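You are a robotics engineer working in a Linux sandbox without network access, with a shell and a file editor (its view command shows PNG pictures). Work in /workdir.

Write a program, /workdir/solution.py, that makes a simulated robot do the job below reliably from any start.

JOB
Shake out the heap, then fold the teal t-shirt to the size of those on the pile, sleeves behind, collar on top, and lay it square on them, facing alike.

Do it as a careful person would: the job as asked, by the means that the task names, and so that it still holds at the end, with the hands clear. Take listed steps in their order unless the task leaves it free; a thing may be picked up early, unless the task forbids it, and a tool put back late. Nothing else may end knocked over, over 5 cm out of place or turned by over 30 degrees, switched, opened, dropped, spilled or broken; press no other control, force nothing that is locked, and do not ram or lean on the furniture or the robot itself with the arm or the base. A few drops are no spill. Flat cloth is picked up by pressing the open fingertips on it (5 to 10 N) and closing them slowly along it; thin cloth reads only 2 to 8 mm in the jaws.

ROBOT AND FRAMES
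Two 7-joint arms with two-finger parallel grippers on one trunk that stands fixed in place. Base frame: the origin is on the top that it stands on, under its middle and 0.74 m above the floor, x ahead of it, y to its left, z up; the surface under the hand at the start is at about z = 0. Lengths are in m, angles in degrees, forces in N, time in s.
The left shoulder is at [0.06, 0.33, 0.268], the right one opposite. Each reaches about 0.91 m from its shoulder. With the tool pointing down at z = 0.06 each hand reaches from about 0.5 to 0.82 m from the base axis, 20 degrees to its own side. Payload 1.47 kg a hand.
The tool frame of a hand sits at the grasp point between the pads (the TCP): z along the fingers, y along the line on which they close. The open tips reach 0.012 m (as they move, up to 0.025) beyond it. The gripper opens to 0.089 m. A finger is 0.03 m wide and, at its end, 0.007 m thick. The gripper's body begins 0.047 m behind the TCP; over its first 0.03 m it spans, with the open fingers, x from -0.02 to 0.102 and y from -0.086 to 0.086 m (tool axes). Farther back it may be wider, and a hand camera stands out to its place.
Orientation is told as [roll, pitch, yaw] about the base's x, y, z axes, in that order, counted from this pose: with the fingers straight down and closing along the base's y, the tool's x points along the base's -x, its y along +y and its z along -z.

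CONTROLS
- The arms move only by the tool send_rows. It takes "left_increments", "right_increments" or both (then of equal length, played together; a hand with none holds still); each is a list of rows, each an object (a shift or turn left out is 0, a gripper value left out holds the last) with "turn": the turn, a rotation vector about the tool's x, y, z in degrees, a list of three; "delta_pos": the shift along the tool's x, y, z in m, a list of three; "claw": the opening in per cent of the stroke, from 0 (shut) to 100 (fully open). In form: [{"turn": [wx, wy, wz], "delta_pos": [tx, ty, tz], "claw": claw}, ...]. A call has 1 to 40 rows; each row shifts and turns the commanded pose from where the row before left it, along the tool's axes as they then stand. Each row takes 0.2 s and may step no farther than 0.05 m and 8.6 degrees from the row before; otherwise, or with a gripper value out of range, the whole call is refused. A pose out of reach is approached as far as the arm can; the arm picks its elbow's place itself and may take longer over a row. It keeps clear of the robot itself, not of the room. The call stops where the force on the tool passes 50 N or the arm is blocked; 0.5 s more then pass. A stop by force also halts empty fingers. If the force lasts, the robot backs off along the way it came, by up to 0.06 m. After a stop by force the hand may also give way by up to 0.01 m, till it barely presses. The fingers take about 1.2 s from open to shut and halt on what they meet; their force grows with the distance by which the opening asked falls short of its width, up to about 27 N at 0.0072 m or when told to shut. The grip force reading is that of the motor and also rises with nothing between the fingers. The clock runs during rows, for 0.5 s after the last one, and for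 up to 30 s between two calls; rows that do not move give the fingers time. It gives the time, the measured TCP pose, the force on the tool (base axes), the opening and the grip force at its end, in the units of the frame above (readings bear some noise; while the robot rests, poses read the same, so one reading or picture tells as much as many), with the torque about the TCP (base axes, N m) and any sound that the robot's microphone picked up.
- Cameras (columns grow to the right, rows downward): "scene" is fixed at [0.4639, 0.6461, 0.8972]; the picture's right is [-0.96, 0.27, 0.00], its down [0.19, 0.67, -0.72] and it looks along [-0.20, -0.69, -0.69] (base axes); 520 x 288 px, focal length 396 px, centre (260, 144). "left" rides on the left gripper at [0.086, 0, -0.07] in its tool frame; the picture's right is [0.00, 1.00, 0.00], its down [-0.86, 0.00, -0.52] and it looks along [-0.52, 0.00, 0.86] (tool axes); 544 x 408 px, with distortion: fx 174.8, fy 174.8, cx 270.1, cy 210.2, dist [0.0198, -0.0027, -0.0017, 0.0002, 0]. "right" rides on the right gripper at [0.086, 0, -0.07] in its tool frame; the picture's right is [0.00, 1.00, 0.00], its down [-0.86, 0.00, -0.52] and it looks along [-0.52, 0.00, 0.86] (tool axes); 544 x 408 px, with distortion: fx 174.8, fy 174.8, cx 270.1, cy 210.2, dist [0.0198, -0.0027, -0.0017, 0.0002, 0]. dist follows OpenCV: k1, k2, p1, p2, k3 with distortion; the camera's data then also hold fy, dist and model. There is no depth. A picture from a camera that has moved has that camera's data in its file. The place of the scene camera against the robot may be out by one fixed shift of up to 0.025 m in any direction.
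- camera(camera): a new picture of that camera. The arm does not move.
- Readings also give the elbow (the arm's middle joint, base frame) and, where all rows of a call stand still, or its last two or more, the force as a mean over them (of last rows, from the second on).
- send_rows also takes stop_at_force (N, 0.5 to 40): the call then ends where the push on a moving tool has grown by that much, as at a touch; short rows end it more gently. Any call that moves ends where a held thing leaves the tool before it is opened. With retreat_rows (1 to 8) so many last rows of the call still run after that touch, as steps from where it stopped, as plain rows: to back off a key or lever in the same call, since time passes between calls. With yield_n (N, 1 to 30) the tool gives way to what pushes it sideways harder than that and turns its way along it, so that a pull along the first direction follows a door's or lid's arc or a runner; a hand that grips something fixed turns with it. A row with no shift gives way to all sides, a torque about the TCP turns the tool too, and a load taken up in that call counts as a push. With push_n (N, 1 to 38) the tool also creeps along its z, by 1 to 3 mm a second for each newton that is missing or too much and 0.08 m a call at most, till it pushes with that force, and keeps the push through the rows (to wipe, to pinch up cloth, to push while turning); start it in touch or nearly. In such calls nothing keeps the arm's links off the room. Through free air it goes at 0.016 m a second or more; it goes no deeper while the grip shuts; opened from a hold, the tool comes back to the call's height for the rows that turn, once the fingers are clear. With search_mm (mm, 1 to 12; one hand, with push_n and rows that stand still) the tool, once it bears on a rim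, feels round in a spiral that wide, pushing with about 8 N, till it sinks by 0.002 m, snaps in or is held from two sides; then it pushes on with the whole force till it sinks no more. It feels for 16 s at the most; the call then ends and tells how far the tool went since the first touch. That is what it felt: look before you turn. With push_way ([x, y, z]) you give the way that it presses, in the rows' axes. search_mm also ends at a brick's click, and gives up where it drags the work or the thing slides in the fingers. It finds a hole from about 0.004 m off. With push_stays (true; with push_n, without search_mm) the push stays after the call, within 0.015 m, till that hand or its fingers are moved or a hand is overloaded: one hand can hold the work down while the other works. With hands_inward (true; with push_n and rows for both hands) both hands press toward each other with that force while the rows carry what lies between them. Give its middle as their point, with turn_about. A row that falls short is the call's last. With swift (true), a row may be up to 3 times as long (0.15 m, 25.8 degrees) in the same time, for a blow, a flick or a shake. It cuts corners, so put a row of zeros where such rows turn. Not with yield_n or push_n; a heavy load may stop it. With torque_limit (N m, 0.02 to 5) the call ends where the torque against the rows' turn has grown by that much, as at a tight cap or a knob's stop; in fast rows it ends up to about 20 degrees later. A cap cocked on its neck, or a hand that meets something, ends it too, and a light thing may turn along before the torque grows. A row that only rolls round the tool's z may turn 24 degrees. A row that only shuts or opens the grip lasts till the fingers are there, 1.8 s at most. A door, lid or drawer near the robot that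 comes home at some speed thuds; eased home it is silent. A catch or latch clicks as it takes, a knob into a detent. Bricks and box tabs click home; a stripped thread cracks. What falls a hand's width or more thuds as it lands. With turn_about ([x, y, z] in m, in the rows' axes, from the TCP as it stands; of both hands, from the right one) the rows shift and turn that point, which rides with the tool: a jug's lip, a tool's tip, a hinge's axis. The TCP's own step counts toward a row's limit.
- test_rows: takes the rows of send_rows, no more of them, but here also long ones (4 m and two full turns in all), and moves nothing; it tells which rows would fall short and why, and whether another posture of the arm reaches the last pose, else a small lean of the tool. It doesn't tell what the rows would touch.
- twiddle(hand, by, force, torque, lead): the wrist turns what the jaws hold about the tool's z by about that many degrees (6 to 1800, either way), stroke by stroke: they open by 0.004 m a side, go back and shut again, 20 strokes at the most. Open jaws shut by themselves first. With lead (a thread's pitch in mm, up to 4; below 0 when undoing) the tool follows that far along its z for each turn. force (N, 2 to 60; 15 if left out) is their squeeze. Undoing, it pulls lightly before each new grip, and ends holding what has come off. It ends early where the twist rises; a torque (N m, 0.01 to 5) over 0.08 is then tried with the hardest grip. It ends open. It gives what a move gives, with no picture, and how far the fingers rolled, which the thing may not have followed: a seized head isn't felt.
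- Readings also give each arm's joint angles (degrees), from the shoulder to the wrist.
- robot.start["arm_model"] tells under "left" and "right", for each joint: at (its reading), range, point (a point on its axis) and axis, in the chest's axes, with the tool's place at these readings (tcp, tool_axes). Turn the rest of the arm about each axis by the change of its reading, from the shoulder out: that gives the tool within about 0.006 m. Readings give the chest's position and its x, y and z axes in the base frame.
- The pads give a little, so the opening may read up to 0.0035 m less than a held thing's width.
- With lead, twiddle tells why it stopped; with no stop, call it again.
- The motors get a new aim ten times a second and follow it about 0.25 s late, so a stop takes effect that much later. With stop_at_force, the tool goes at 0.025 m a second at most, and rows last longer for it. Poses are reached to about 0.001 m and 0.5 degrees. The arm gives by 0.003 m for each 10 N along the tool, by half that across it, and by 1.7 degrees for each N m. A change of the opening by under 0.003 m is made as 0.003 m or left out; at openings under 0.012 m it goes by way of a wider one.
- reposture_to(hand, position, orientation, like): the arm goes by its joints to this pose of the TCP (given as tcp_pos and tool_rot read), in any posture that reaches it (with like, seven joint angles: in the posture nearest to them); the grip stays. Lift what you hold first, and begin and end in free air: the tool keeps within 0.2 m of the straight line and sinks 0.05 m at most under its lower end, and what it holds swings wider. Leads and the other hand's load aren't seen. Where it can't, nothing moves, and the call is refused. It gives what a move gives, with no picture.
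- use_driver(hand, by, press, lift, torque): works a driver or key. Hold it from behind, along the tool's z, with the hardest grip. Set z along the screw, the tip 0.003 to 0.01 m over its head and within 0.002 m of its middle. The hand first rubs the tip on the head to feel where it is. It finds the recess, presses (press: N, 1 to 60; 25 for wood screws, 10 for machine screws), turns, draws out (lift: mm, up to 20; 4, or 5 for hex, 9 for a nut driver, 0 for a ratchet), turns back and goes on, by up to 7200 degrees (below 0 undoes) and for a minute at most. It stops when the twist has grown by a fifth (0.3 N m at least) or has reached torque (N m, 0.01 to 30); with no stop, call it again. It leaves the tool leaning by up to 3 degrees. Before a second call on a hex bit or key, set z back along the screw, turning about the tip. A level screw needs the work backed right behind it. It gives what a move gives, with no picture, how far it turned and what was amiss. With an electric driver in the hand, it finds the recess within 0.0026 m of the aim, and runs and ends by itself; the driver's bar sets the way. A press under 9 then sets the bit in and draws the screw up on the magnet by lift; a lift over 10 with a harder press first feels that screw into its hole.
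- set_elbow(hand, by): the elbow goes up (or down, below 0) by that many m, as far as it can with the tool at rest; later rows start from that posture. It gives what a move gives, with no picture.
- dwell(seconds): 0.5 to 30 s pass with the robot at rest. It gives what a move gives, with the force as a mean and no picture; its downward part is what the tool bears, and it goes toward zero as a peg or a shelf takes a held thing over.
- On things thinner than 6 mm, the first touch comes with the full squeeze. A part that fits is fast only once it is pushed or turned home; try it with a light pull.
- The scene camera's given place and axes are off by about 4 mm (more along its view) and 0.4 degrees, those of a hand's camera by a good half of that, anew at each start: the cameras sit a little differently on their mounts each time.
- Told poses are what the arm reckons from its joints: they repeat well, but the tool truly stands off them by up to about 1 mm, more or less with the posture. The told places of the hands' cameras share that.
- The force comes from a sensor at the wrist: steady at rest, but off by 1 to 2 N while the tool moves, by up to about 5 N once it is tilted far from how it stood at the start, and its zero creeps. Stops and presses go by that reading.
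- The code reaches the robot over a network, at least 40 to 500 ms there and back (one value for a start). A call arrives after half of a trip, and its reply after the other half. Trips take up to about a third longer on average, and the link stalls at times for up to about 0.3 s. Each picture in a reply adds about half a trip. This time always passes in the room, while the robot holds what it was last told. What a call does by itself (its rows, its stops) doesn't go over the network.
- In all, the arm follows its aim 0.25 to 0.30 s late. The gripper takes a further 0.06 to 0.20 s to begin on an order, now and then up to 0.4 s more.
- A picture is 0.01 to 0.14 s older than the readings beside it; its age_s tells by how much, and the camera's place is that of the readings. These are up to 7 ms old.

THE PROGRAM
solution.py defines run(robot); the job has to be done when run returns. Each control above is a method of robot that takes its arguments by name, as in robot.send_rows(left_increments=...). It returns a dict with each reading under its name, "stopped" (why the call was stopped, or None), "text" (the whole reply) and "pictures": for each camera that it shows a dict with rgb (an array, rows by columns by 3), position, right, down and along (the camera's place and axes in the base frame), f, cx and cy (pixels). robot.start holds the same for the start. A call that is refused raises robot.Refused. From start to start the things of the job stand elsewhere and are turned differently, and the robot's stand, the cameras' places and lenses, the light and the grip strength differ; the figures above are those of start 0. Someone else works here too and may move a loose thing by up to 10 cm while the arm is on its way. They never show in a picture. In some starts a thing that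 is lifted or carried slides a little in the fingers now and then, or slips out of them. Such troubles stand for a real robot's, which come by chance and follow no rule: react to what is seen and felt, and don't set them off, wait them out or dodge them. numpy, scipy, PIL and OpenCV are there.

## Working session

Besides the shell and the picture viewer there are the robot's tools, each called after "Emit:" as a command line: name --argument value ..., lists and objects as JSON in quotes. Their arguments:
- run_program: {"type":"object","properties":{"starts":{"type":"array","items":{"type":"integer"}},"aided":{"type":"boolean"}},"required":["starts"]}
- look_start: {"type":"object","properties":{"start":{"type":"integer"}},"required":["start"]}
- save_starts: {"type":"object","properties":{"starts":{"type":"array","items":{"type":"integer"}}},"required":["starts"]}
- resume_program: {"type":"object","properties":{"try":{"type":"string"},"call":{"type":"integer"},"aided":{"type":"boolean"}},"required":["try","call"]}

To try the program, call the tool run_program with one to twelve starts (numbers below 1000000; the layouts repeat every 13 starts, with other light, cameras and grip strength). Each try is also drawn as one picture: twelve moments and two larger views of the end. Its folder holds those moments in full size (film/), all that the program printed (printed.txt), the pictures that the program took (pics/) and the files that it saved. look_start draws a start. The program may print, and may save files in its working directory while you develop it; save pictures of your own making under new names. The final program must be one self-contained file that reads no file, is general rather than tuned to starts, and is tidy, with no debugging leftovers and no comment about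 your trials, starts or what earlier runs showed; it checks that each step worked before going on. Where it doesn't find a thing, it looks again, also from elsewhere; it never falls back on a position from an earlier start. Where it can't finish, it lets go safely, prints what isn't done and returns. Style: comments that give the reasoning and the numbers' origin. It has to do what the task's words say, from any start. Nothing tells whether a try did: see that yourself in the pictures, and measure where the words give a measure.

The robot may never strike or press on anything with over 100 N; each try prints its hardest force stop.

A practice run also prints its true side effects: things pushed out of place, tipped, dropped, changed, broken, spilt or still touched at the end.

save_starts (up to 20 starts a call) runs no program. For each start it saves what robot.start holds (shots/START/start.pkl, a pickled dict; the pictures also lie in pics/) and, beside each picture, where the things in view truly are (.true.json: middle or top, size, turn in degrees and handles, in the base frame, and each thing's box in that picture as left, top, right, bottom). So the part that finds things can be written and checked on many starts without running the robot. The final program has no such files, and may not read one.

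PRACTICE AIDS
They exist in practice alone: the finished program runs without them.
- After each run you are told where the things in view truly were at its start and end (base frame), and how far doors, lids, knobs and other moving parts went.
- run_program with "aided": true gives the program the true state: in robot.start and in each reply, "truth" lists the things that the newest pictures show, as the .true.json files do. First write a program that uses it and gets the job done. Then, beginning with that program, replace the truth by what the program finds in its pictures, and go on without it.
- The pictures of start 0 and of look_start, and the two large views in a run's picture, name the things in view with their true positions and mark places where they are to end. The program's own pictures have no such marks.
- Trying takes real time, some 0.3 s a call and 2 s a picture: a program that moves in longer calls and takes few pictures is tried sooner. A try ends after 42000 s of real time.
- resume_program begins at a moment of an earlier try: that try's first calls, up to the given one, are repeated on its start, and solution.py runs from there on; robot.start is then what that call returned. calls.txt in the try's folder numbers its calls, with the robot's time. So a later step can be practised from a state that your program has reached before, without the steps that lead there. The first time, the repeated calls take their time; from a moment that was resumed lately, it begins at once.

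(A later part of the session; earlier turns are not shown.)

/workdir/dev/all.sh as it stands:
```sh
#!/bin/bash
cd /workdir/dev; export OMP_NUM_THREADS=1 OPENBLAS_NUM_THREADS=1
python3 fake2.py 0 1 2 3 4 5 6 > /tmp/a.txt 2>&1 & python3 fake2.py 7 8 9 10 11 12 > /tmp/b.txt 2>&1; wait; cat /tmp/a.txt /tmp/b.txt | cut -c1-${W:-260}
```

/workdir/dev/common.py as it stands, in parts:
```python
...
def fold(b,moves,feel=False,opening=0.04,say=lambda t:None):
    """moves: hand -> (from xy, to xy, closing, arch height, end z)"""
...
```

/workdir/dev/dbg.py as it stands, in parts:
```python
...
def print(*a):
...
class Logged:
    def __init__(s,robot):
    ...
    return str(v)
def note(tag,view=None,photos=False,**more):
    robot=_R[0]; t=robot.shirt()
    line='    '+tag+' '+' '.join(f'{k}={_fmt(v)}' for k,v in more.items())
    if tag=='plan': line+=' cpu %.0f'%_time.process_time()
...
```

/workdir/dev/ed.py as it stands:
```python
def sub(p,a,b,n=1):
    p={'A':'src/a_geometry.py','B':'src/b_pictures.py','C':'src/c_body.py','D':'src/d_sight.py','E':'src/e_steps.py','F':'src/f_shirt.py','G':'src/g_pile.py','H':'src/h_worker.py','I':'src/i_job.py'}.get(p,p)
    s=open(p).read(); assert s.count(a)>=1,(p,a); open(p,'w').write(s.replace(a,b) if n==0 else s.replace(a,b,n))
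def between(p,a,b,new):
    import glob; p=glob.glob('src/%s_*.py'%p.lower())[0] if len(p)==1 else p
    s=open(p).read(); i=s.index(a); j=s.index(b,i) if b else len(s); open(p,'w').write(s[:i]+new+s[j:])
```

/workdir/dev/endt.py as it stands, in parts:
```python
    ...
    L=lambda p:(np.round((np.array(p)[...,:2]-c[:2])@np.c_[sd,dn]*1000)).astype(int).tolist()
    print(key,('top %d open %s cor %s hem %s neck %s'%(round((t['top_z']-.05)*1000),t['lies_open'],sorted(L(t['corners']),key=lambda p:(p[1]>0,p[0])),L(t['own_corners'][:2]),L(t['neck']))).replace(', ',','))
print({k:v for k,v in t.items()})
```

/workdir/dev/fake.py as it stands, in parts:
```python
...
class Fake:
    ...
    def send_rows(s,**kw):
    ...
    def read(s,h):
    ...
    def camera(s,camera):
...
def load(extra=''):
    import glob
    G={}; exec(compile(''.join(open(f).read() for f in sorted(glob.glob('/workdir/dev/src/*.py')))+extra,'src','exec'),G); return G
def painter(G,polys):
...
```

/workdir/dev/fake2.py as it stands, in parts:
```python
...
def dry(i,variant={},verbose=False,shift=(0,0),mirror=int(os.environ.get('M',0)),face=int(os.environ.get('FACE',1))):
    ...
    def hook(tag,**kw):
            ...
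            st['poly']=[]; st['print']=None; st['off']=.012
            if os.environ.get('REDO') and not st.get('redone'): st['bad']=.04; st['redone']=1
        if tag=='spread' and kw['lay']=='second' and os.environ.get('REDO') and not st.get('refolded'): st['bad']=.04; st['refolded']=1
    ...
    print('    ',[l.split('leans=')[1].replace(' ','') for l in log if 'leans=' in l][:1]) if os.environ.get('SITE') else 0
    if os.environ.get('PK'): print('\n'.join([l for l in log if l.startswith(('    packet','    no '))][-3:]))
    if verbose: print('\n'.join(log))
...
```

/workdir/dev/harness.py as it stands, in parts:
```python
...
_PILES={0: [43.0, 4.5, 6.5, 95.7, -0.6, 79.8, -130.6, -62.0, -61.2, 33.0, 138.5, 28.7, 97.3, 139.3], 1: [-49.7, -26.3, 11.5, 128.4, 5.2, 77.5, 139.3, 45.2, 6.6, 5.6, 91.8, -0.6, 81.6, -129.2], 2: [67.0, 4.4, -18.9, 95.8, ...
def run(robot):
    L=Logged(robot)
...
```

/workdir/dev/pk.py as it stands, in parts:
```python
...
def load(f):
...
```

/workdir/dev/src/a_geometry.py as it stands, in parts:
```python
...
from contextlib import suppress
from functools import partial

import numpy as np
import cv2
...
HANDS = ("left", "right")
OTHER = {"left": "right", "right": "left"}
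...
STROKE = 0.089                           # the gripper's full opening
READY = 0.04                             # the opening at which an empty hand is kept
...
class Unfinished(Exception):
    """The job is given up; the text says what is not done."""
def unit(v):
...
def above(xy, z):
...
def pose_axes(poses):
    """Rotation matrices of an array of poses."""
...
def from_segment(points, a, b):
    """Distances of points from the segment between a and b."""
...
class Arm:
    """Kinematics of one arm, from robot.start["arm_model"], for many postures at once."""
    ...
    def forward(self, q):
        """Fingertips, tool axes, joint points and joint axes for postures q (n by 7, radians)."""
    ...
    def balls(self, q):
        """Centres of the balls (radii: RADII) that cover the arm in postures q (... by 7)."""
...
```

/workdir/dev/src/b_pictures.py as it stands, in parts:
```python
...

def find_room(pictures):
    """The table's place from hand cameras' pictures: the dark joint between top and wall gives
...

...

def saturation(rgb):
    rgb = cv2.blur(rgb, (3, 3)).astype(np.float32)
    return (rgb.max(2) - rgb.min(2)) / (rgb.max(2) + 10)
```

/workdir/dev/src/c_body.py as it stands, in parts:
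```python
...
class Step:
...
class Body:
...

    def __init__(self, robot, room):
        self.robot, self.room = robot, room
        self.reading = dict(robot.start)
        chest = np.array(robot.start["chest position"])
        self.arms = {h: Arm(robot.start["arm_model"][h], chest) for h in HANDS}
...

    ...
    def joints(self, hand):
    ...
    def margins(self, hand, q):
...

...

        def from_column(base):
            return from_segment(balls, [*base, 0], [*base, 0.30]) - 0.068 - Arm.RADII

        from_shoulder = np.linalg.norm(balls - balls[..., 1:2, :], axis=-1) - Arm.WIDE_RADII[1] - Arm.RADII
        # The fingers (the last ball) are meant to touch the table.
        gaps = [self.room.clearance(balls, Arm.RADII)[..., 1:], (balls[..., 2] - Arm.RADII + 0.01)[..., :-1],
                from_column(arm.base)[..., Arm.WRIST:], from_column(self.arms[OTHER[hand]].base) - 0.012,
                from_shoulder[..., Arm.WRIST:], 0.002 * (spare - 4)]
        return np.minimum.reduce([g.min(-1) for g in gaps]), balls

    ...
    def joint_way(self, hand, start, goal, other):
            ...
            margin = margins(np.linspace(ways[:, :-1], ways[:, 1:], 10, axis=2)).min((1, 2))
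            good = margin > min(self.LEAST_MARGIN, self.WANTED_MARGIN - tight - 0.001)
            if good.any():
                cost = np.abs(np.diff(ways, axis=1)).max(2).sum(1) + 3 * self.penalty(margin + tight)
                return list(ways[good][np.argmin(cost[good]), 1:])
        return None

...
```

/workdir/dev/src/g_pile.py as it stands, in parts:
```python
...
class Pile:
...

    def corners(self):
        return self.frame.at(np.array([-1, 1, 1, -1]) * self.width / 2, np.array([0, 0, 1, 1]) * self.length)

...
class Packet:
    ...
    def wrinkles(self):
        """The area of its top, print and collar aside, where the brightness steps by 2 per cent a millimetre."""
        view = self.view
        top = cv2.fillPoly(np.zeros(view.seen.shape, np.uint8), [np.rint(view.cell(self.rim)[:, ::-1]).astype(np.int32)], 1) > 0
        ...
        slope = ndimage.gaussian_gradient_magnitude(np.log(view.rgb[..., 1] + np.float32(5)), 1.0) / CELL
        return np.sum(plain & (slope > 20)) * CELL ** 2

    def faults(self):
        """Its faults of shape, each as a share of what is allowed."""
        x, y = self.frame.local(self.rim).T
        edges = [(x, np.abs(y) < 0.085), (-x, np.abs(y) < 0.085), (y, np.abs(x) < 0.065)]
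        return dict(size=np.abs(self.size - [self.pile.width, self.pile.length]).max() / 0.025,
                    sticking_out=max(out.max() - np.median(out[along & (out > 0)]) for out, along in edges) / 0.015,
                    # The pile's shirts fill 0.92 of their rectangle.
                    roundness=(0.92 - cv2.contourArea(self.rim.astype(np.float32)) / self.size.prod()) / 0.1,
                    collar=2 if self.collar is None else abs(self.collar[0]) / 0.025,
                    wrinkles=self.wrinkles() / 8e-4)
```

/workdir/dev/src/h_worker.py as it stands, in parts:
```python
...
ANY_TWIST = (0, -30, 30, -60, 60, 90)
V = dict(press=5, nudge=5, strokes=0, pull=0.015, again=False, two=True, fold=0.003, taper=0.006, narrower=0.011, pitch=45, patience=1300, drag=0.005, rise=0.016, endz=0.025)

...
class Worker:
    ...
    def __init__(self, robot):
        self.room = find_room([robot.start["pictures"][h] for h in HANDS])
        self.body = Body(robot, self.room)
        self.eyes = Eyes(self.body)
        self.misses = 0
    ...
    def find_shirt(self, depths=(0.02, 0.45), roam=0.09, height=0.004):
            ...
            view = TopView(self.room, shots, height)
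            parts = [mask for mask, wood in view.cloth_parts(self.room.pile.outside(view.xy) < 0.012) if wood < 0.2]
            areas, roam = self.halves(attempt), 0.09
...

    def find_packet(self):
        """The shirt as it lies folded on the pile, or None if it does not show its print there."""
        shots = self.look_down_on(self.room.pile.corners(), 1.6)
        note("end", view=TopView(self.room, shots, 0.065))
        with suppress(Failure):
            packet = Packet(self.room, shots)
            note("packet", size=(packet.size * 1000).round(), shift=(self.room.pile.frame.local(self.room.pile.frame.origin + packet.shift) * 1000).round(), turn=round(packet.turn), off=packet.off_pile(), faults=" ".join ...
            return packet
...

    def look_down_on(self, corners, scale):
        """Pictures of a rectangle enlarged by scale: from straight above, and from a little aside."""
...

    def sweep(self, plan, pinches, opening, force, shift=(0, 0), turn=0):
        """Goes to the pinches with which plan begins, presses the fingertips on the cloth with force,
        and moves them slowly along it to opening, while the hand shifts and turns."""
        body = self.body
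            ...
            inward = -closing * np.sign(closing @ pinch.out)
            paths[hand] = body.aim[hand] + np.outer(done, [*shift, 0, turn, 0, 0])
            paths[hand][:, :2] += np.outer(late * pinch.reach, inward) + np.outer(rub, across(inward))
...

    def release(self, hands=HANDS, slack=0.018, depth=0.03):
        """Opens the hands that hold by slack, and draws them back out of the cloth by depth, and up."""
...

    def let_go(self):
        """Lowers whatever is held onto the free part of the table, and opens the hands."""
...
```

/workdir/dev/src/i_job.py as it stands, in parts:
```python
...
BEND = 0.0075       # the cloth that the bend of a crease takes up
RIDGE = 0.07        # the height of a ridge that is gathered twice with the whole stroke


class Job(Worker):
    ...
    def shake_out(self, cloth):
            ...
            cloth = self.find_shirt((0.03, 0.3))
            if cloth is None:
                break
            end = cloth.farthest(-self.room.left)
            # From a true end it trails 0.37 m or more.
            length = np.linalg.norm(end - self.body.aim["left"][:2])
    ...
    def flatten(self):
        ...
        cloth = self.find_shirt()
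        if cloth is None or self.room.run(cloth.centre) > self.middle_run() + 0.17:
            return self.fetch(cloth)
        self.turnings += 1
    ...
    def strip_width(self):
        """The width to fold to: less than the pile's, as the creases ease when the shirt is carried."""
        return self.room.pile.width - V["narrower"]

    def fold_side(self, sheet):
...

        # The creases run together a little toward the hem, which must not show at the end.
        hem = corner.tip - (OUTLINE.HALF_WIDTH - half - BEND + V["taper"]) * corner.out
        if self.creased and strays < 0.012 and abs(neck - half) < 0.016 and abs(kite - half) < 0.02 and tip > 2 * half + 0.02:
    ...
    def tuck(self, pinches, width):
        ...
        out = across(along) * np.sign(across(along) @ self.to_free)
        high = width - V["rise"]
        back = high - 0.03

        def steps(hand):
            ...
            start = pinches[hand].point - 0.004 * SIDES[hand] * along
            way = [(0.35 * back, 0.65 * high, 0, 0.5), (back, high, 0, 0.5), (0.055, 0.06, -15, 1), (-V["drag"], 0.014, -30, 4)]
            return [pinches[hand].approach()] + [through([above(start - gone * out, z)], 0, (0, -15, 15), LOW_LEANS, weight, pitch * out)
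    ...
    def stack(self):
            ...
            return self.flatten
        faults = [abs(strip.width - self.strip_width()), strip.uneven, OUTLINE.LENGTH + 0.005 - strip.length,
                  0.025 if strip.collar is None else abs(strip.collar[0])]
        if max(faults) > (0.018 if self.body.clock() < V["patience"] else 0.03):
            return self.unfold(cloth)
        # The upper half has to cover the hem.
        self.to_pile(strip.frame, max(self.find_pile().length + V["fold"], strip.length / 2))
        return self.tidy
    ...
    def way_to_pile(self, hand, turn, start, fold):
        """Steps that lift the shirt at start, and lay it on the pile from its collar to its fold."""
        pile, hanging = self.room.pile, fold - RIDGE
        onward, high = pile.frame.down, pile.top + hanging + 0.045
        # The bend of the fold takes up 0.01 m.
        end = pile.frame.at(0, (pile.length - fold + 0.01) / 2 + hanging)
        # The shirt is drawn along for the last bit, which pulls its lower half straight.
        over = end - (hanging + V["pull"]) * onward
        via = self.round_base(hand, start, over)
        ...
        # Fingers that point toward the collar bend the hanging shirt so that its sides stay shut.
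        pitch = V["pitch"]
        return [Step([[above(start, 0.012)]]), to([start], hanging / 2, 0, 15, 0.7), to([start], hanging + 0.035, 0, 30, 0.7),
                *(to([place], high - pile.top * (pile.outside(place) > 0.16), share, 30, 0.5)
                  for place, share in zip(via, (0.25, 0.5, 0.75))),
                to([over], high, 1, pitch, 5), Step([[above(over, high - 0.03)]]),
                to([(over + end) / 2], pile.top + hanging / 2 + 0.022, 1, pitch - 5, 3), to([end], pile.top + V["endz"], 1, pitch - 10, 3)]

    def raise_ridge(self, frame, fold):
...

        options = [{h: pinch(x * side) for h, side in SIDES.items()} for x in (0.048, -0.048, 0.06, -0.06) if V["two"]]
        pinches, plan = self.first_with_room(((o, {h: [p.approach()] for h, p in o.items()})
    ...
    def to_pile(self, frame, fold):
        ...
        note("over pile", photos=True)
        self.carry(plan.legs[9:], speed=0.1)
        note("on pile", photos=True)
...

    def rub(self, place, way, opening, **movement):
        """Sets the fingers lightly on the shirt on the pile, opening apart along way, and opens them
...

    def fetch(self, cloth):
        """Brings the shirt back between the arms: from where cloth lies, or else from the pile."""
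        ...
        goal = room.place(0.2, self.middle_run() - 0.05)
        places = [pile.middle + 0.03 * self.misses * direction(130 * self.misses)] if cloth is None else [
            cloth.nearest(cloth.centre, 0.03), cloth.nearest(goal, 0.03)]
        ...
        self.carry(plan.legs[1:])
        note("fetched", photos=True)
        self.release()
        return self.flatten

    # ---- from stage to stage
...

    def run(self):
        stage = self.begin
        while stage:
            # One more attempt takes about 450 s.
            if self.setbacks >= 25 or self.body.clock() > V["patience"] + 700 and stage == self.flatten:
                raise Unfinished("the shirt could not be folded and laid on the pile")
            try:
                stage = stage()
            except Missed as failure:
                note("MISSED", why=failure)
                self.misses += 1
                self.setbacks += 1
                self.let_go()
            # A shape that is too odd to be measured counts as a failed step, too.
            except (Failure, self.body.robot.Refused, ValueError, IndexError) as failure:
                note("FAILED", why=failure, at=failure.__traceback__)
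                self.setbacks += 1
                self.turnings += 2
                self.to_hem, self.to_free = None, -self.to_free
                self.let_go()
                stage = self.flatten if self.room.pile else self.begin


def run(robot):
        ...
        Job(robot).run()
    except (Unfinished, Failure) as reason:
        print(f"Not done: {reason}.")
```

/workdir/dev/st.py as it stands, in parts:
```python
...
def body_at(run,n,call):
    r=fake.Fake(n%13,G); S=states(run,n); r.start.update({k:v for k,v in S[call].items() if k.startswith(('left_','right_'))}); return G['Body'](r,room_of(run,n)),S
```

```bash
cd /workdir/dev && python3 - <<'E'
from ed import *
# --- room: look again
sub('B','''def saturation(rgb):
    rgb = cv2.blur(rgb, (3, 3)).astype(np.float32)
    return (rgb.max(2) - rgb.min(2)) / (rgb.max(2) + 10)
''','''def survey(robot):
    """The room, and the robot's readings once it is found."""
    reading, pictures = dict(robot.start), [robot.start["pictures"][h] for h in HANDS]
    for turn in (8, -16):
        with suppress(Failure):
            return find_room(pictures), reading
        # While the room is unknown, the only safe way to another view is to turn the hands on the spot.
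        rows = [{"turn": [0, 0, turn]}] * 3
        reading.update(robot.send_rows(left_increments=rows, right_increments=rows))
        pictures = [robot.camera(camera=h)["pictures"][h] for h in HANDS]
    return find_room(pictures), reading
''')
sub('B','def find_room(pictures):','''def saturation(rgb):
    rgb = cv2.blur(rgb, (3, 3)).astype(np.float32)
    return (rgb.max(2) - rgb.min(2)) / (rgb.max(2) + 10)


def find_room(pictures):''')
sub('C','''    def __init__(self, robot, room):
        self.robot, self.room = robot, room
        self.reading = dict(robot.start)
''','''    def __init__(self, robot, room, reading):
        self.robot, self.room, self.reading = robot, room, reading
''')
sub('H','''        self.room = find_room([robot.start["pictures"][h] for h in HANDS])
        self.body = Body(robot, self.room)
''','''        self.room, reading = survey(robot)
        self.body = Body(robot, self.room, reading)
''')
sub('st.py',"G['Body'](r,room_of(run,n))","G['Body'](r,room_of(run,n),dict(r.start))")
# --- the foot of the own base, and plain via postures
sub('C','''        def from_column(base):
            return from_segment(balls, [*base, 0], [*base, 0.30]) - 0.068 - Arm.RADII
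''','''        def from_column(base, height, radius):
            return from_segment(balls, [*base, 0], [*base, height]) - radius - Arm.RADII
''')
sub('C','''        # The fingers (the last ball) are meant to touch the table.
''','''        # The fingers (the last ball) are meant to touch the table, but the robot lets them no
        # nearer than 0.1 m to the axis of the arm's foot.
''')
sub('C','''                from_column(arm.base)[..., Arm.WRIST:], from_column(self.arms[OTHER[hand]].base) - 0.012,
                from_shoulder[..., Arm.WRIST:], 0.002 * (spare - 4)]
''','''                from_column(arm.base, 0.3, 0.068)[..., Arm.WRIST:], from_column(arm.base, 0.08, 0.095)[..., -1:],
                from_column(self.arms[OTHER[hand]].base, 0.3, 0.08), from_shoulder[..., Arm.WRIST:], 0.002 * (spare - 4)]
''')
sub('C','''            good = margin > min(self.LEAST_MARGIN, self.WANTED_MARGIN - tight - 0.001)
''','''            # For a hand that is high up and nearly level, the robot may pick quite another posture.
            tips, tools = self.arms[hand].forward(via.reshape(-1, 7))[:2]
            plain = ((tips[:, 2] < 0.36) & (tools[:, 2, 2] < -0.6)).reshape(-1, 2).all(1)
            good = plain & (margin > min(self.LEAST_MARGIN, self.WANTED_MARGIN - tight - 0.001))
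''')
sub('C','''                cost = np.abs(np.diff(ways, axis=1)).max(2).sum(1) + 3 * self.penalty(margin + tight)
''','''                travel = np.abs(np.diff(ways, axis=1))
                cost = (travel.max(2) + travel.mean(2)).sum(1) + 3 * self.penalty(margin + tight)
''')
# --- sweep without turn
sub('H','force, shift=(0, 0), turn=0):','force, shift=(0, 0)):')
sub('H','while the hand shifts and turns.','while the hand makes shift.')
sub('H','[*shift, 0, turn, 0, 0]','[*shift, 0, 0, 0, 0]')
# --- release
between('H','    def release(','    def let_go','''    def retreat(self, hand, depth):
        """A step that draws the fingers back out of the cloth by depth, and up. Where there is no room
        behind them, they go more steeply."""
        tip, along = self.body.aim[hand][:3], pose_axes(self.body.aim[hand])[:, 2]
        ways, costs = [], []
        for steeper, shift, z in product((0, 0.5, 1), leans(0.03, 0.06), (CLEAR, CLEAR + 0.06)):
            back = tip + depth * unit((steeper - 1) * along + [0, 0, steeper])
            ways.append([back, above(back[:2] + shift, max(back[2], z))])
            costs.append(30 * steeper + 20 * (np.linalg.norm(shift) - z))
        return Step(ways, costs)

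    def release(self, hands=HANDS, slack=0.018, depth=0.03):
        """Opens the hands that hold by slack, and takes them clear of cloth that reaches depth into them."""
        body = self.body
        hands = sorted(body.holding & set(hands))
        if not hands:
            return
        # Fingers that opened wide at once would shove the cloth.
        body.grip({h: min(body.gap(h), 0.022) + slack for h in hands})
        body.holding -= set(hands)
        if body.move(body.search({h: [self.retreat(h, depth)] for h in hands}).legs):
            body.move([{h: body.aim[h][None] + [0, 0, 0.07, 0, 0, 0] for h in hands}])
        body.grip({h: READY for h in hands})

''')
sub('A','from functools import partial\n','from functools import partial\nfrom itertools import product\n')
between('H','V = dict(','\n\ndef note','')
sub('dbg.py','_T0=','V={}\n_T0=')
# --- job
sub('I','''RIDGE = 0.07        # the height of a ridge that is gathered twice with the whole stroke
''','''TAPER = 0.003       # by which each crease runs inward toward the hem, so that the hem stays hidden
RIDGE = 0.07        # the height of a ridge that is gathered twice with the whole stroke
PATIENCE = 1400     # the time till which a poor fold is done anew; one attempt takes about 450 s
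''')
sub('I','''        """The width to fold to: less than the pile's, as the creases ease when the shirt is carried."""
        return self.room.pile.width - V["narrower"]''','''        """The width to fold to: each crease eases by 0.01 m as the shirt is carried and smoothed."""
        return self.room.pile.width - 0.021''')
sub('I','''        # The creases run together a little toward the hem, which must not show at the end.
''','')
sub('I','V["taper"]','TAPER',0)
sub('I','''        high = width - V["rise"]
        back = high - 0.03
''','''        # The first crease has to stay on the table, and the middle leans a little over the hanging side.
        high, back = width - 0.016, width - 0.046
''')
sub('I','(-V["drag"], 0.014','(-0.005, 0.014')
sub('I','''        faults = [abs(strip.width - self.strip_width()), strip.uneven,''','''        # In a strip that is too wide, the sleeves do not reach the middle, where they have to be held.
        faults = [abs(strip.width - self.strip_width() + 0.003), strip.uneven,''')
sub('I','self.body.clock() < V["patience"] else','self.body.clock() < PATIENCE else')
sub('I','.length + V["fold"]','.length + 0.003')
sub('I','''        # The bend of the fold takes up 0.01 m.
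        end = pile.frame.at(0, (pile.length - fold + 0.01) / 2 + hanging)''','''        # The bend of the fold takes up 0.015 m.
        end = pile.frame.at(0, (pile.length - fold + 0.015) / 2 + hanging)''')
sub('I','V["pull"]','0.015')
sub('I','        pitch = V["pitch"]\n','')
sub('I','high, 1, pitch, 5)','high, 1, 45, 5)'); sub('I','1, pitch - 5, 3)','1, 40, 3)'); sub('I','V["endz"], 1, pitch - 10, 3)','0.025, 1, 35, 3)')
sub('I',' if V["two"]','')
between('I','    def rub(','    def fetch','''    def rub(self, place, way, opening=READY, shift=(0, 0)):
        """Sets the fingers lightly on the shirt on the pile, opening apart along way, and opens them
        fully while the hand makes shift."""
        pinch = Pinch(place, way, opening, twists=(0, -15, 15), surface=self.room.pile.top + (0.012 if any(shift) else 0.02), easy_tilt=10)
        steps = [pinch.approach(), Step([[above(place, pinch.surface + 0.07)]])]
        # This is left out where the arms cannot do it, as the next look judges the shirt anyway.
        with suppress(Failure):
            hand, plan = self.first_with_room(((h, {h: steps}) for h in self.hands_for(place)),
                                              "smoothing the shirt", self.body.LEAST_MARGIN)
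            self.sweep(plan, {hand: pinch}, STROKE, 5, shift)
            self.body.go([{hand: self.body.aim[hand][None] + [0, 0, 0.085, 0, 0, 0]}], speed=0.12)
        self.body.grip({h: READY for h in HANDS})

    def stroke(self, packet):
        """Spreads pleats out: across the neck and the chest, and toward the corners of the fold."""
        frame = packet.frame
        for x, y, way in ((0, -0.065, frame.side), (0, -0.005, frame.side), (-0.048, 0.05, frame.down), (0.048, 0.05, frame.down)):
            self.rub(frame.at(x, y), way)
        note("stroked")

    def square_up(self, packet):
        """Slides each half of the shirt on the pile toward its place."""
        pile = self.room.pile
        for y in (-0.045, 0.055):
            place = packet.frame.at(0, y)
            shift = pile.middle + y * pile.frame.down - place
            # The layers shear by about 0.007 m before the lowest one slides.
            if np.linalg.norm(shift) > 0.005:
                self.rub(place, packet.frame.side, STROKE, shift + 0.007 * unit(shift))
        note("nudged")

    def tidy(self):
        """Smooths the shirt on the pile and squares it up. If it is not neat even then, it is folded anew."""
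        last_try = self.body.clock() > PATIENCE
        # While there is time, the shirt has to keep well within the limits, as the pictures err a little.
        allowed = np.interp(self.body.clock(), [PATIENCE / 2, PATIENCE], [0.7, 0.85])
        packet = self.find_packet()
        # One round leaves small pleats behind. A shape that is still far out after it will not come right.
        for rounds, hopeless in enumerate((1.4, allowed + 0.2, allowed + 0.1, 0), 1):
            if rounds > 1 and packet.off_pile() > allowed:
                self.square_up(packet)
                packet = self.find_packet()
            self.stroke(packet)
            packet = self.find_packet()
            if rounds > 1 and packet.worst() < allowed or packet.misshapen() > hopeless and not last_try:
                break
        print(f"On the pile: {packet}.")
        if packet.worst() < (1 if last_try else allowed):
            note("ACCEPTED", photos=True)
            return None
        if last_try:
            raise Unfinished("the shirt lies on the pile, but not neatly")
        self.to_hem = None
        return self.flatten

''')
between('I','    def run(self):','def run(robot)','''    def run(self):
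        stage = self.begin
        while stage:
            if self.setbacks >= 25 or self.body.clock() > PATIENCE + 700 and stage == self.flatten:
                raise Unfinished("the shirt could not be folded and laid on the pile")
            try:
                stage = stage()
            # A shape that is too odd to be measured counts as a failed step, too.
            except (Failure, self.body.robot.Refused, ValueError, IndexError) as failure:
                note("FAILED", why=failure, at=failure.__traceback__)
                print(f"A step failed at {self.body.clock():.0f} s: {failure}.")
                self.setbacks += 1
                self.let_go()
                if isinstance(failure, Missed):
                    self.misses += 1
                else:
                    self.turnings += 2
                    self.to_hem, self.to_free = None, -self.to_free
                    stage = self.flatten if self.room.pile else self.begin


''')
sub('I','except (Unfinished, Failure) as reason:\n        print(f"Not done: {reason}.")','except Unfinished as reason:\n        print(f"Not done: {reason}.")\n    except (Failure, robot.Refused) as reason:\n        print(f"Not done: the shirt does not lie folded on the pile, as {reason}.")\n    else:\n        print("Done: the shirt lies folded on the pile.")')
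between('H','    def find_packet','    def look_down_on','''    def find_packet(self):
        """The shirt as it lies folded on the pile."""
        shots = self.look_down_on(self.room.pile.corners(), 1.6)
        note("end", view=TopView(self.room, shots, 0.065))
        return Packet(self.room, shots)

''')
between('G','    def faults(self):','','''    def faults(self):
        """Its faults of shape, each as a share of what is allowed."""
        x, y = self.frame.local(self.rim).T
        edges = [(x, np.abs(y) < 0.085), (-x, np.abs(y) < 0.085), (y, np.abs(x) < 0.065)]
        return {"size": np.abs(self.size - [self.pile.width, self.pile.length]).max() / 0.025,
                "sticking out": max(out.max() - np.median(out[along & (out > 0)]) for out, along in edges) / 0.015,
                # The pile's shirts fill 0.92 of their rectangle.
                "roundness": (0.92 - cv2.contourArea(self.rim.astype(np.float32)) / self.size.prod()) / 0.1,
                "collar": 2 if self.collar is None else abs(self.collar[0]) / 0.025}

    def misshapen(self):
        return max(self.faults().values())

    def worst(self):
        return max(self.misshapen(), self.wrinkles(), self.off_pile())

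    def __str__(self):
        shares = {**self.faults(), "wrinkles": self.wrinkles(), "place": self.off_pile()}
        return (f"{self.size[0]:.3f} by {self.size[1]:.3f} m; as shares of the limits: "
                + ", ".join(f"{name} {share:.2f}" for name, share in shares.items()))
''')
sub('G','''        """The area of its top, print and collar aside, where the brightness steps by 2 per cent a millimetre."""''','''        """The area of its top, print and collar aside, where the brightness steps by 2 per cent a
        millimetre, as a share of 8 square centimetres, which is what one sharp pleat covers."""''')
sub('G','(slope > 20)) * CELL ** 2','(slope > 20)) * CELL ** 2 / 8e-4')
E
grep -n 'V\[' src/*.py
```

```text
(no output)
```

```bash
cd /workdir/dev && python3 - <<'E'
from ed import *
between('H','    def find_packet','    def look_down_on','''    def find_packet(self):
        """The shirt as it lies folded on the pile, from a wider view if the first does not show it."""
        corners = self.room.pile.corners()
        with suppress(Failure):
            return Packet(self.room, self.look_down_on(corners, 1.6))
        return Packet(self.room, self.look_down_on(corners, 1.9))

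''')
sub('H','view.cloth_parts(self.room.pile.outside(view.xy) < 0.012)','view.cloth_parts(self.room.pile.hides(view))')
sub('G','''    def corners(self):''','''    def hides(self, view):
        """The cells of a view of the table in which it may show, even with one more shirt on it."""
        eyes = [picture["position"] for picture, _ in view.shots]
        return np.any([self.outside(view.xy + (eye[:2] - view.xy) * z / eye[2]) < 0.012
                       for eye in eyes for z in np.linspace(0, self.top + 0.04, 3)], 0)

    def corners(self):''')
sub('I','''        if cloth is None or self.room.run(cloth.centre) > self.middle_run() + 0.17:
''','''        if cloth is None:
            return self.take_off()
        if self.room.run(cloth.centre) > self.middle_run() + 0.17:
''')
sub('I','''        self.to_hem = None
        return self.flatten

''','''        return self.take_off

    def take_off(self):
        """Fetches the shirt from the pile: by a part that has slid off, or else by its middle."""
        pile = self.room.pile
        view = TopView(self.room, self.look_down_on(pile.corners(), 1.9)[:1], pile.top)
        parts = view.cloth_parts(pile.outside(view.xy) < 0.025)
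        return self.fetch(Cloth(view, parts[0][0]) if parts else None)

''')
sub('I','0.03 * self.misses * direction','0.03 * (self.misses % 3) * direction')
sub('I','''        note("fetched", photos=True)
        self.release()
''','''        note("fetched", photos=True)
        self.release()
        self.to_hem = None
''')
sub('I','''to([end], pile.top + 0.025, 1, 35, 3)]''','''to([end], pile.top + 0.025, 1, 35, 3),
                Step([[above(end + RIDGE / 2 * onward, pile.top + 0.015 + RIDGE)]])]''')
sub('I','''and lay it on the pile from its collar to its fold."""''','''lay it on the pile from its collar to its fold, and leave it."""''')
sub('I','self.carry(plan.legs[9:], speed=0.1)','self.carry(plan.legs[9:-1], speed=0.1)')
sub('fake2.py',"l.startswith(('    packet','    no '))","l.startswith(('On the','A step'))")
sub('fake2.py',"if os.environ.get('REDO') and not st.get('redone'): st['bad']=.04; st['redone']=1","if os.environ.get('REDO') and not st.get('redone'): st['redone']=1")
E
time (PK=1 W=230 ./all.sh | sed 's/smoo:[^ ]* //g; s/as shares of the limits: //' | awk '/^On the/ && NR>4 {next} {print}')
```

```text
0 ok t 300.3 rep 55 cpu 16 lift:26/6 spre:8/18 layi:11/10 spre:13/28 layi:20/16 spre:10/18 layi:10/9 fold:5/20 rais:-22/135 rais:10/11 smoo
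On the pile: 0.189 by 0.228 m; size 0.16, sticking out 0.11, roundness -0.59, collar 0.00, wrinkles 0.00, place 0.24.
1 ok t 304.1 rep 61 cpu 16 lift:30/8 spre:16/8 layi:16/5 spre:17/31 layi:25/10 spre:5/14 layi:8/10 fold:30/8 rais:10/19 carr:11/16
On the pile: 0.188 by 0.227 m; size 0.17, sticking out 0.12, roundness -0.58, collar 0.00, wrinkles 0.00, place 0.31.
2 ok t 303.3 rep 50 cpu 16 lift:12/11 spre:9/18 layi:9/10 spre:17/26 layi:18/15 spre:14/15 layi:14/9 fold:16/17 rais:9/15 carr:2/
3 ok t 292.3 rep 52 cpu 15 lift:16/14 spre:14/22 layi:14/9 spre:13/29 layi:20/17 spre:10/18 layi:9/9 fold:3/21 rais:-1/123 rais:9/11 smoo:2
4 ok t 315.7 rep 60 cpu 16 lift:9/36 spre:6/21 layi:21/12 spre:13/28 layi:21/16 spre:9/20 layi:9/9 fold:11/24 rais:-22/137 rais:10/12 smo
5 ok t 329.8 rep 82 cpu 25 lift:26/6 spre:3/12 layi:3/8 spre:5/28 layi:22/11 spre:30/12 layi:29/8 fold:26/7 rais:-28/144 rais:-8/128 rais:-33/155 rais:-10/131 rais:30/1 smoo:13/10
6 ok t 286.7 rep 51 cpu 16 lift:15/10 spre:9/25 layi:15/11 spre:13/34 layi:24/17 spre:7/22 layi:7/10 fold:13/23 rais:9/12 carr:30/
7 ok t 290.0 rep 56 cpu 17 lift:21/13 spre:6/16 layi:6/12 spre:14/24 layi:21/8 spre:8/14 layi:8/10 fold:29/8 rais:-24/142 rais:-8/129 rais:-28/152 rais:-10/132 rais:30/0 
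8 ok t 293.6 rep 51 cpu 16 lift:25/14 spre:11/18 layi:11/11 spre:18/22 layi:23/15 spre:25/16 layi:25/8 fold:30/14 rais:-22/135 rais:-21/136 rais:-22/136 rais:-22/135 rais:30/1 smo
9 ok t 295.9 rep 53 cpu 16 lift:19/21 spre:19/15 layi:6/7 spre:13/27 layi:22/16 spre:9/19 layi:9/9 fold:9/22 rais:-8/126 rais:9/10 smoo:17/9
10 ok t 294.6 rep 53 cpu 19 lift:6/23 lift:6/22 lift:15/16 spre:12/21 layi:14/12 spre:2/29 layi:15/15 spre:9/20 layi:9/9 fold:20/18 rais:9/11 smoo:30/
11 ok t 294.4 rep 50 cpu 16 lift:18/12 spre:4/24 layi:11/14 spre:13/34 layi:21/16 spre:8/21 layi:8/10 fold:21/22 rais:9/12 carr:
12 ok t 289.6 rep 51 cpu 16 lift:16/15 spre:5/26 layi:5/16 spre:3/30 layi:18/15 spre:10/19 layi:10/9 fold:23/18 rais:9/11 carr:22/
real	2m3.182s
user	3m36.290s
sys	0m4.951s
```

```bash
cd /workdir/dev && sed -i 's/0.08, 0.095)/0.08, 0.065)/' src/c_body.py && W=300 ./all.sh | sed 's/ t .*cpu [0-9]*//; s/lift:[^ ]* //g; s/ rais.*//'; sed -i 's/0.08, 0.065)/0.08, 0.095)/' src/c_body.py; grep -c "0.08, 0.095" src/c_body.py; REDO=1 PK=1 END=1 W=300 ./all.sh | sed 's/smoo:.*//; s/as shares of the limits: //' | awk '/^On the/ && NR>4 {next} {print}' | cut -c1-150
```

```text
0 ok spre:8/18 layi:11/10 spre:13/28 layi:20/16 spre:10/18 layi:10/9 fold:5/20
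1 ok spre:16/8 layi:16/5 spre:17/31 layi:25/10 spre:5/14 layi:8/10 fold:30/8
2 ok spre:9/18 layi:9/10 spre:17/26 layi:18/15 spre:14/15 layi:14/9 fold:16/17
3 ok spre:14/22 layi:14/9 spre:13/29 layi:20/17 spre:10/18 layi:9/9 fold:3/21
4 ok spre:6/21 layi:21/12 spre:13/28 layi:21/16 spre:9/20 layi:9/9 fold:11/24
5 ok spre:3/12 layi:3/8 spre:5/28 layi:22/11 spre:30/12 layi:29/8 fold:26/7
6 ok spre:9/25 layi:15/11 spre:13/34 layi:24/17 spre:7/22 layi:7/10 fold:13/23
7 ok spre:6/16 layi:6/12 spre:14/24 layi:21/8 spre:8/14 layi:8/10 fold:29/8
8 ok spre:11/18 layi:11/11 spre:18/22 layi:23/15 spre:25/16 layi:25/8 fold:30/14
9 ok spre:19/15 layi:6/7 spre:13/27 layi:22/16 spre:9/19 layi:9/9 fold:9/22
10 ok spre:12/21 layi:14/12 spre:2/29 layi:15/15 spre:9/20 layi:9/9 fold:20/18
11 ok spre:4/24 layi:11/14 spre:13/34 layi:21/16 spre:8/21 layi:8/10 fold:21/22
12 ok spre:5/26 layi:5/16 spre:3/30 layi:18/15 spre:10/19 layi:10/9 fold:23/18
1
0 ok t 641.2 rep 124 cpu 38 
On the pile: 0.191 by 0.229 m; size 0.06, sticking out 0.23, roundness -0.47, collar 1.80, wrinkles 0.00, place 0.92.
On the pile: 0.189 by 0.229 m; size 0.15, sticking out 0.14, roundness -0.53, collar 0.00, wrinkles 0.00, place 0.23.
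1 ok t 629.2 rep 124 cpu 39 
2 ok t 618.4 rep 108 cpu 39 
3 ok t 620.6 rep 114 cpu 38 
4 ok t 661.6 rep 126 cpu 38 
5 ok t 670.4 rep 153 cpu 57 
6 ok t 622.4 rep 113 cpu 39 
7 ok t 604.2 rep 108 cpu 38 
8 ok t 614.5 rep 109 cpu 37 
9 ok t 622.1 rep 111 cpu 38 
10 ok t 612.1 rep 109 cpu 42 
11 ok t 626.2 rep 109 cpu 36 
12 ok t 625.6 rep 117 cpu 39 
```

```bash
cd /workdir/dev && python3 - <<'E'
from st import *
import pk
# (3) ghost mask
n=0
for f in sorted(glob.glob('/workdir/runs/018*/v*_view.pkl')):
    room,D=pk.load(f); v=G['TopView'](room,D['shots'])
    a=[[m.sum()*4e-6 for m,w in v.cloth_parts(x) if w<.2] for x in (room.pile.outside(v.xy)<.012,room.pile.hides(v))]
    n+=1
    if len(a[0])!=len(a[1]) or len(a[1])!=1 or abs(a[0][0]-a[1][0])>1e-4: print(f[14:],np.array(a[0]),np.array(a[1]))
print(n)
# (2) take_off
for f in sorted(glob.glob('/workdir/runs/018*/v*_end.pkl')):
    room,D=pk.load(f); v=G['TopView'](room,D['shots'][:1],room.pile.top); p=v.cloth_parts(room.pile.outside(v.xy)<.025)
    if p: c=G['Cloth'](v,p[0][0]); print(f[14:],round(c.area,4),c.nearest(c.centre,.03),D['truth']['centre'])
# (1)
b,S=body_at('018',72,307)
for c in (299,300,301,302):
    if c in S and 'like' in S[c]['kw']: g=np.radians(S[c]['kw']['like'])
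for q7 in (g[6],g[6]-np.pi*np.sign(g[6])):
    goal=g.copy(); goal[6]=q7
    w=b.joint_way('right',b.joints('right'),goal,b.balls('left')); print(None if w is None else np.degrees(w).round())
E
```

```text
018_start62/v02_view.pkl [0.024 0.008] [0.024]
018_start62/v03_view.pkl [0.039 0.007] [0.039]
018_start62/v04_view.pkl [0.038 0.007] [0.038]
018_start62/v05_view.pkl [0.04  0.007] [0.04]
018_start62/v16_view.pkl [0.074 0.007] [0.074]
018_start62/v30_view.pkl [0.02  0.009] [0.02]
018_start62/v33_view.pkl [0.039 0.009] [0.039]
018_start62/v43_view.pkl [0.121 0.007] [0.121]
018_start63/v02_view.pkl [0.036 0.008] [0.036]
018_start63/v26_view.pkl [0.028 0.01 ] [0.028]
018_start63/v27_view.pkl [0.053 0.01 ] [0.053]
018_start63/v28_view.pkl [0.049 0.01 ] [0.049]
018_start63/v33_view.pkl [0.063 0.01 ] [0.063]
018_start63/v35_view.pkl [0.059 0.01 ] [0.059]
018_start63/v42_view.pkl [0.071 0.009] [0.071]
018_start65/v02_view.pkl [0.046 0.011] [0.046]
018_start65/v08_view.pkl [0.121 0.01 ] [0.121]
018_start65/v11_view.pkl [0.109 0.011] [0.109]
018_start65/v28_view.pkl [0.069 0.012] [0.069]
018_start65/v38_view.pkl [0.113 0.012] [0.113]
018_start66/v02_view.pkl [0.053 0.006] [0.053]
018_start66/v29_view.pkl [0.052 0.008] [0.052]
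018_start66/v31_view.pkl [0.067 0.009] [0.067]
018_start66/v34_view.pkl [0.053 0.007] [0.053]
018_start66/v35_view.pkl [0.057 0.008] [0.057]
018_start66/v45_view.pkl [0.073 0.007] [0.073]
018_start67/v02_view.pkl [0.029 0.009] [0.029]
018_start67/v09_view.pkl [0.12  0.007] [0.12]
018_start67/v29_view.pkl [0.037 0.01 ] [0.037]
018_start67/v30_view.pkl [0.052 0.009] [0.052]
018_start67/v35_view.pkl [0.054 0.009] [0.054]
018_start67/v48_view.pkl [0.108 0.009] [0.108]
018_start67/v50_view.pkl [0.073 0.009] [0.073]
018_start68/v02_view.pkl [0.012 0.009] [0.012]
018_start68/v03_view.pkl [0.027 0.008] [0.027]
018_start68/v09_view.pkl [0.036 0.009] [0.036]
018_start68/v10_view.pkl [0.044 0.009] [0.044]
018_start68/v14_view.pkl [0.116 0.007] [0.116]
018_start68/v17_view.pkl [0.108 0.008] [0.108]
018_start69/v02_view.pkl [0.056 0.01 ] [0.056]
018_start69/v25_view.pkl [0.027 0.009] [0.027]
018_start69/v26_view.pkl [0.044 0.009] [0.044]
018_start69/v28_view.pkl [0.096 0.008] [0.096]
018_start69/v50_view.pkl [0.057 0.009] [0.057]
018_start69/v52_view.pkl [0.047 0.009] [0.047]
018_start70/v02_view.pkl [0.034 0.011] [0.034]
018_start70/v03_view.pkl [0.044 0.007] [0.044]
018_start70/v04_view.pkl [0.046 0.007] [0.046]
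018_start70/v06_view.pkl [0.059 0.011] [0.059]
018_start70/v08_view.pkl [0.043 0.007] [0.043]
018_start70/v15_view.pkl [0.073 0.007] [0.073]
018_start71/v12_view.pkl [0.11  0.007] [0.11]
018_start72/v02_view.pkl [0.042 0.009] [0.042]
018_start72/v10_view.pkl [0.052 0.009] [0.052]
018_start72/v17_view.pkl [0.106 0.007] [0.106]
018_start72/v22_view.pkl [0.109 0.009] [0.109]
018_start72/v25_view.pkl [0.108 0.006] [0.108]
018_start72/v29_view.pkl [0.074 0.007] [0.074]
018_start72/v32_view.pkl [0.054 0.006] [0.054]
018_start72/v40_view.pkl [0.074 0.006] [0.074]
018_start72/v43_view.pkl [0.057 0.006] [0.057]
018_start72/v45_view.pkl [0.04  0.009] [0.04]
018_start72/v47_view.pkl [0.058 0.008] [0.058]
018_start73/v03_view.pkl [0.05  0.007] [0.05]
018_start73/v07_view.pkl [0.041 0.007] [0.041]
018_start73/v08_view.pkl [0.061 0.007] [0.061]
018_start73/v10_view.pkl [0.028 0.007] [0.028]
018_start73/v11_view.pkl [0.043 0.007] [0.043]
018_start73/v15_view.pkl [0.115 0.011] [0.115]
018_start73/v23_view.pkl [0.075 0.006] [0.075]
252
018_start66/v19_end.pkl 0.0154 [0.359 0.08 ] [0.351, 0.074, 0.036]
018_start66/v20_end.pkl 0.0153 [0.359 0.08 ] [0.351, 0.074, 0.036]
018_start66/v21_end.pkl 0.0153 [0.359 0.08 ] [0.351, 0.074, 0.036]
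018_start66/v22_end.pkl 0.0153 [0.359 0.08 ] [0.351, 0.074, 0.036]
018_start66/v23_end.pkl 0.0154 [0.359 0.08 ] [0.351, 0.074, 0.036]
018_start66/v24_end.pkl 0.0153 [0.359 0.08 ] [0.351, 0.074, 0.036]
018_start66/v25_end.pkl 0.0153 [0.359 0.08 ] [0.351, 0.074, 0.036]
018_start66/v26_end.pkl 0.0153 [0.359 0.08 ] [0.351, 0.074, 0.036]Traceback (most recent call last):
  File "<stdin>", line 19, in <module>
NameError: name 'g' is not defined. Did you mean: 'G'?
```

```bash
cd /workdir/dev && python3 - <<'E'
from st import *
import pk,time
G['note']=lambda *a,**k:print('  ',a,{x:(round(float(y),3) if x in('margin','cost') else y) for x,y in k.items() if x in('margin','cost')}) if a[0]=='plan' else None
for call,before in ((305,'[303]'),(421,'[419]')):
    b,S=body_at('018',72,call)
    L=open('/workdir/runs/018_start72/log.txt').read(); name=re.findall(r'v\d+_view',L[:L.index(before)])[-1]
    room,D=pk.load(f'/workdir/runs/018_start72/{name}.pkl'); v=G['TopView'](b.room,D['shots'],.009); c=G['Cloth'](v,v.cloth_parts(b.room.pile.hides(v))[0][0])
    t=D['truth']; s=G['Strip'](c,np.mean(t['own_corners'][:2],0)[:2]-t['neck'][:2])
    J=G['Job'].__new__(G['Job']); J.body,J.room,J.misses=b,b.room,0
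    J.raise_ridge=lambda f,fold:b.aim['right'][:2]
    def take(plan,p):
        print('start',{h:np.degrees(q).round() for h,q in plan.starts.items()},'now',np.degrees(b.joints('right')).round()); t0=time.time()
        for h,q in b.moves_to(plan): print(h,np.degrees(q).round(),b.arms[h].forward(q[None])[0][0])
        print(time.time()-t0); raise SystemExit
    J.take=take
    try: J.to_pile(s.frame,.23)
    except SystemExit: pass
E
```

```text
   ('plan',) {'margin': 0.014, 'cost': 24.164}
   ('plan',) {'margin': 0.008, 'cost': 25.099}
   ('plan',) {'margin': 0.008, 'cost': 56.176}
   ('plan',) {'margin': 0.018, 'cost': 41.881}
start {'left': array([ 10., -12.,   0., 151.,  -0.,  42.,   2.])} now [60. 53.  0. 49. -0. 79. 68.]
right [ 59.  10.  12. 112.   6.  74.  91.] [0.171 0.09  0.152]
right [ 58.   4.  12. 121.   5.  66.  91.] [0.182 0.076 0.145]
right [-15. -31.  17. 146.   5.  82. 105.] [ 0.289 -0.322  0.183]
left [ 10. -12.   0. 151.  -0.  42.   2.] [0.405 0.269 0.09 ]
0.47343945503234863
   ('plan',) {'margin': 0.015, 'cost': 23.03}
   ('plan',) {'margin': -0.032, 'cost': 153.641}
   ('plan',) {'margin': 0.003, 'cost': 48.043}
   ('plan',) {'margin': 0.02, 'cost': 28.554}
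start {'left': array([ 10., -14.,  -0., 151.,   0.,  49.,   3.])} now [62. 48.  0. 56. -1. 75. 70.]
right [ 58.   6.   4. 113.  -2.  76.  64.] [0.264 0.04  0.174]
right [  7. -24.  11. 148.  -2.  59.  40.] [ 0.365 -0.252  0.15 ]
right [  0. -41.  13. 157.  -0.  45.  36.] [ 0.404 -0.279  0.206]
left [ 10. -14.  -0. 151.   0.  49.   3.] [0.375 0.274 0.09 ]
0.4068717956542969
```

```bash
cd /workdir/dev
cat > final.py <<'E'
"""final.py : src -> /workdir/solution.py without the development notes"""
import glob,re,ast,collections
s=''.join(open(f).read() for f in sorted(glob.glob('/workdir/dev/src/*.py')))
s=re.sub(r'\n+def note\(.*\n    pass\n','\n',s)
s=''.join(l for l in s.splitlines(True) if not l.strip().startswith('note('))
assert 'note(' not in s
t=ast.parse(s); open('/workdir/solution.py','w').write(s)
words=collections.Counter(re.findall(r'\w+',re.sub(r'#.*|"""[\s\S]*?"""','',s)))
for n in ast.walk(t):
    name=n.name if isinstance(n,(ast.FunctionDef,ast.ClassDef)) else n.attr if isinstance(n,ast.Attribute) and isinstance(n.ctx,ast.Store) else n.id if isinstance(n,ast.Name) and n.id.isupper() else None
    if name and words[name]<2 and not name.startswith('__'): print('unused',name)
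    if isinstance(n,ast.FunctionDef):
        loads={x.id for x in ast.walk(n) if isinstance(x,ast.Name) and isinstance(x.ctx,ast.Load)}
        for x in {x.id for x in ast.walk(n) if isinstance(x,ast.Name) and isinstance(x.ctx,ast.Store)}|{a.arg for a in n.args.args}:
            if x not in loads and x not in('_','self'): print('unused local',n.name,x)
print(len(s.splitlines()),'lines')
for i,l in enumerate(s.splitlines(),1):
    if len(l)>125: print(i,len(l),l.strip()[:150])
if '\n\n\n\n' in s: print('too many blank lines')
E
python3 final.py; head -30 src/b_pictures.py
```

```text
2158 lines
900 126 before, on, after = (cv2.remap(light, self.cell(xy + off * way)[..., ::-1].astype(np.float32), None, cv2.INTER_LINEAR)
1300 134 edge = np.array([frame.local(self.cloth.edge(frame.at(-self.side * 0.1, y), -self.side * frame.side, 0.08))[0] for y in rows])
1457 128 top = cv2.fillPoly(np.zeros(view.seen.shape, np.uint8), [np.rint(view.cell(self.rim)[:, ::-1]).astype(np.int32)], 1) > 0
1458 141 plain = ndimage.binary_erosion(top, iterations=8) & ndimage.binary_erosion(view.teal > 0.8 * np.median(view.teal[top]), iterations=4)
1609 130 paths[hand][:, 2] += 0.85 * (shortening(pinch.opening) - shortening(pinch.opening + late * (opening - pinch.opening)))
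1801 126 (middle, front), plan = self.first_with_room(((s, {h: lifting(h, *s) for h in HANDS}) for s in self.sites(lay.front)),
1882 134 self.spread({at_hem: hem, OTHER[at_hem]: Pinch(self.shoulder(cloth, frame, match.side * x), frame.side, twists=(0, -15, 15))},
1914 126 if self.creased and strays < 0.012 and abs(neck - half) < 0.016 and abs(kite - half) < 0.02 and tip > 2 * half + 0.02:
1936 137 return [pinches[hand].approach()] + [through([above(start - gone * out, z)], 0, (0, -15, 15), LOW_LEANS, weight, pitch * out)
1950 133 self.spread({h: Pinch(cloth.nearest(tip, self.inset()), out, twists=(0, -15, 15), surface=0.005) for h, tip in tips.items()},
1999 126 return [Step([[above(start, 0.012)]]), to([start], hanging / 2, 0, 15, 0.7), to([start], hanging + 0.035, 0, 30, 0.7),
2015 127 for o in options + [{h: pinch(0, 0.5)} for h in HANDS[::-1]]), "raising a ridge")
2034 148 yield (hand, turn), {hand: [pinch.approach((0, -6, 6, -12, 12, -20, 20))] + self.way_to_pile(hand, turn, pinch.point, fold)}
2048 139 pinch = Pinch(place, way, opening, twists=(0, -15, 15), surface=self.room.pile.top + (0.012 if any(shift) else 0.02), easy_tilt=10)
2061 131 for x, y, way in ((0, -0.065, frame.side), (0, -0.005, frame.side), (-0.048, 0.05, frame.down), (0.048, 0.05, frame.down)):
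2111 130 pinch = Pinch(place, room.left, READY, twists=ANY_TWIST, surface=0.008 + room.ground(place) + 0.012 * (cloth is None))


# ---------------------------------------------------------------- pictures

def project(picture, points):
    """Pixel columns and rows of points (base frame), and which of them lie in the picture."""
    rel = (points - picture["position"]).astype(np.float32)
    axes = np.array([picture["right"], picture["down"], picture["along"]], np.float32)
    x, y, z = np.moveaxis(rel @ axes.T, -1, 0)
    ahead = z > 0.02
    x, y = x / np.maximum(z, 0.02), y / np.maximum(z, 0.02)
    # Far outside the picture the distortion polynomial would fold back, so r2 is capped.
    r2 = np.minimum(x * x + y * y, 5)
    if picture.get("dist") is not None:
        k1, k2, p1, p2, k3 = (float(k) for k in picture["dist"])
        scale = 1 + r2 * (k1 + r2 * (k2 + r2 * k3))
        x, y = (x * scale + 2 * p1 * x * y + p2 * (r2 + 2 * x * x),
                y * scale + 2 * p2 * x * y + p1 * (r2 + 2 * y * y))
    u = picture["f"] * x + picture["cx"]
    v = picture.get("fy", picture["f"]) * y + picture["cy"]
    rows, cols = picture["rgb"].shape[:2]
    return u, v, ahead & (u >= 0) & (u <= cols - 1) & (v >= 0) & (v <= rows - 1)


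def own_gripper(picture, wide_open=False):
    """The pixels of a hand camera's picture that its own gripper covers, generously."""
    mask = np.zeros(picture["rgb"].shape[:2], np.uint8)
    # Outline of the right half, in focal lengths from the picture's centre.
    fingers = ([[0, 0.66], [0.44, 0.66], [0.32, 0.38], [0.36, 0.11], [0.56, 0.11], [0.84, 0.50]] if wide_open
               else [[0, 0.04], [0.31, 0.04], [0.62, 0.50]])
```

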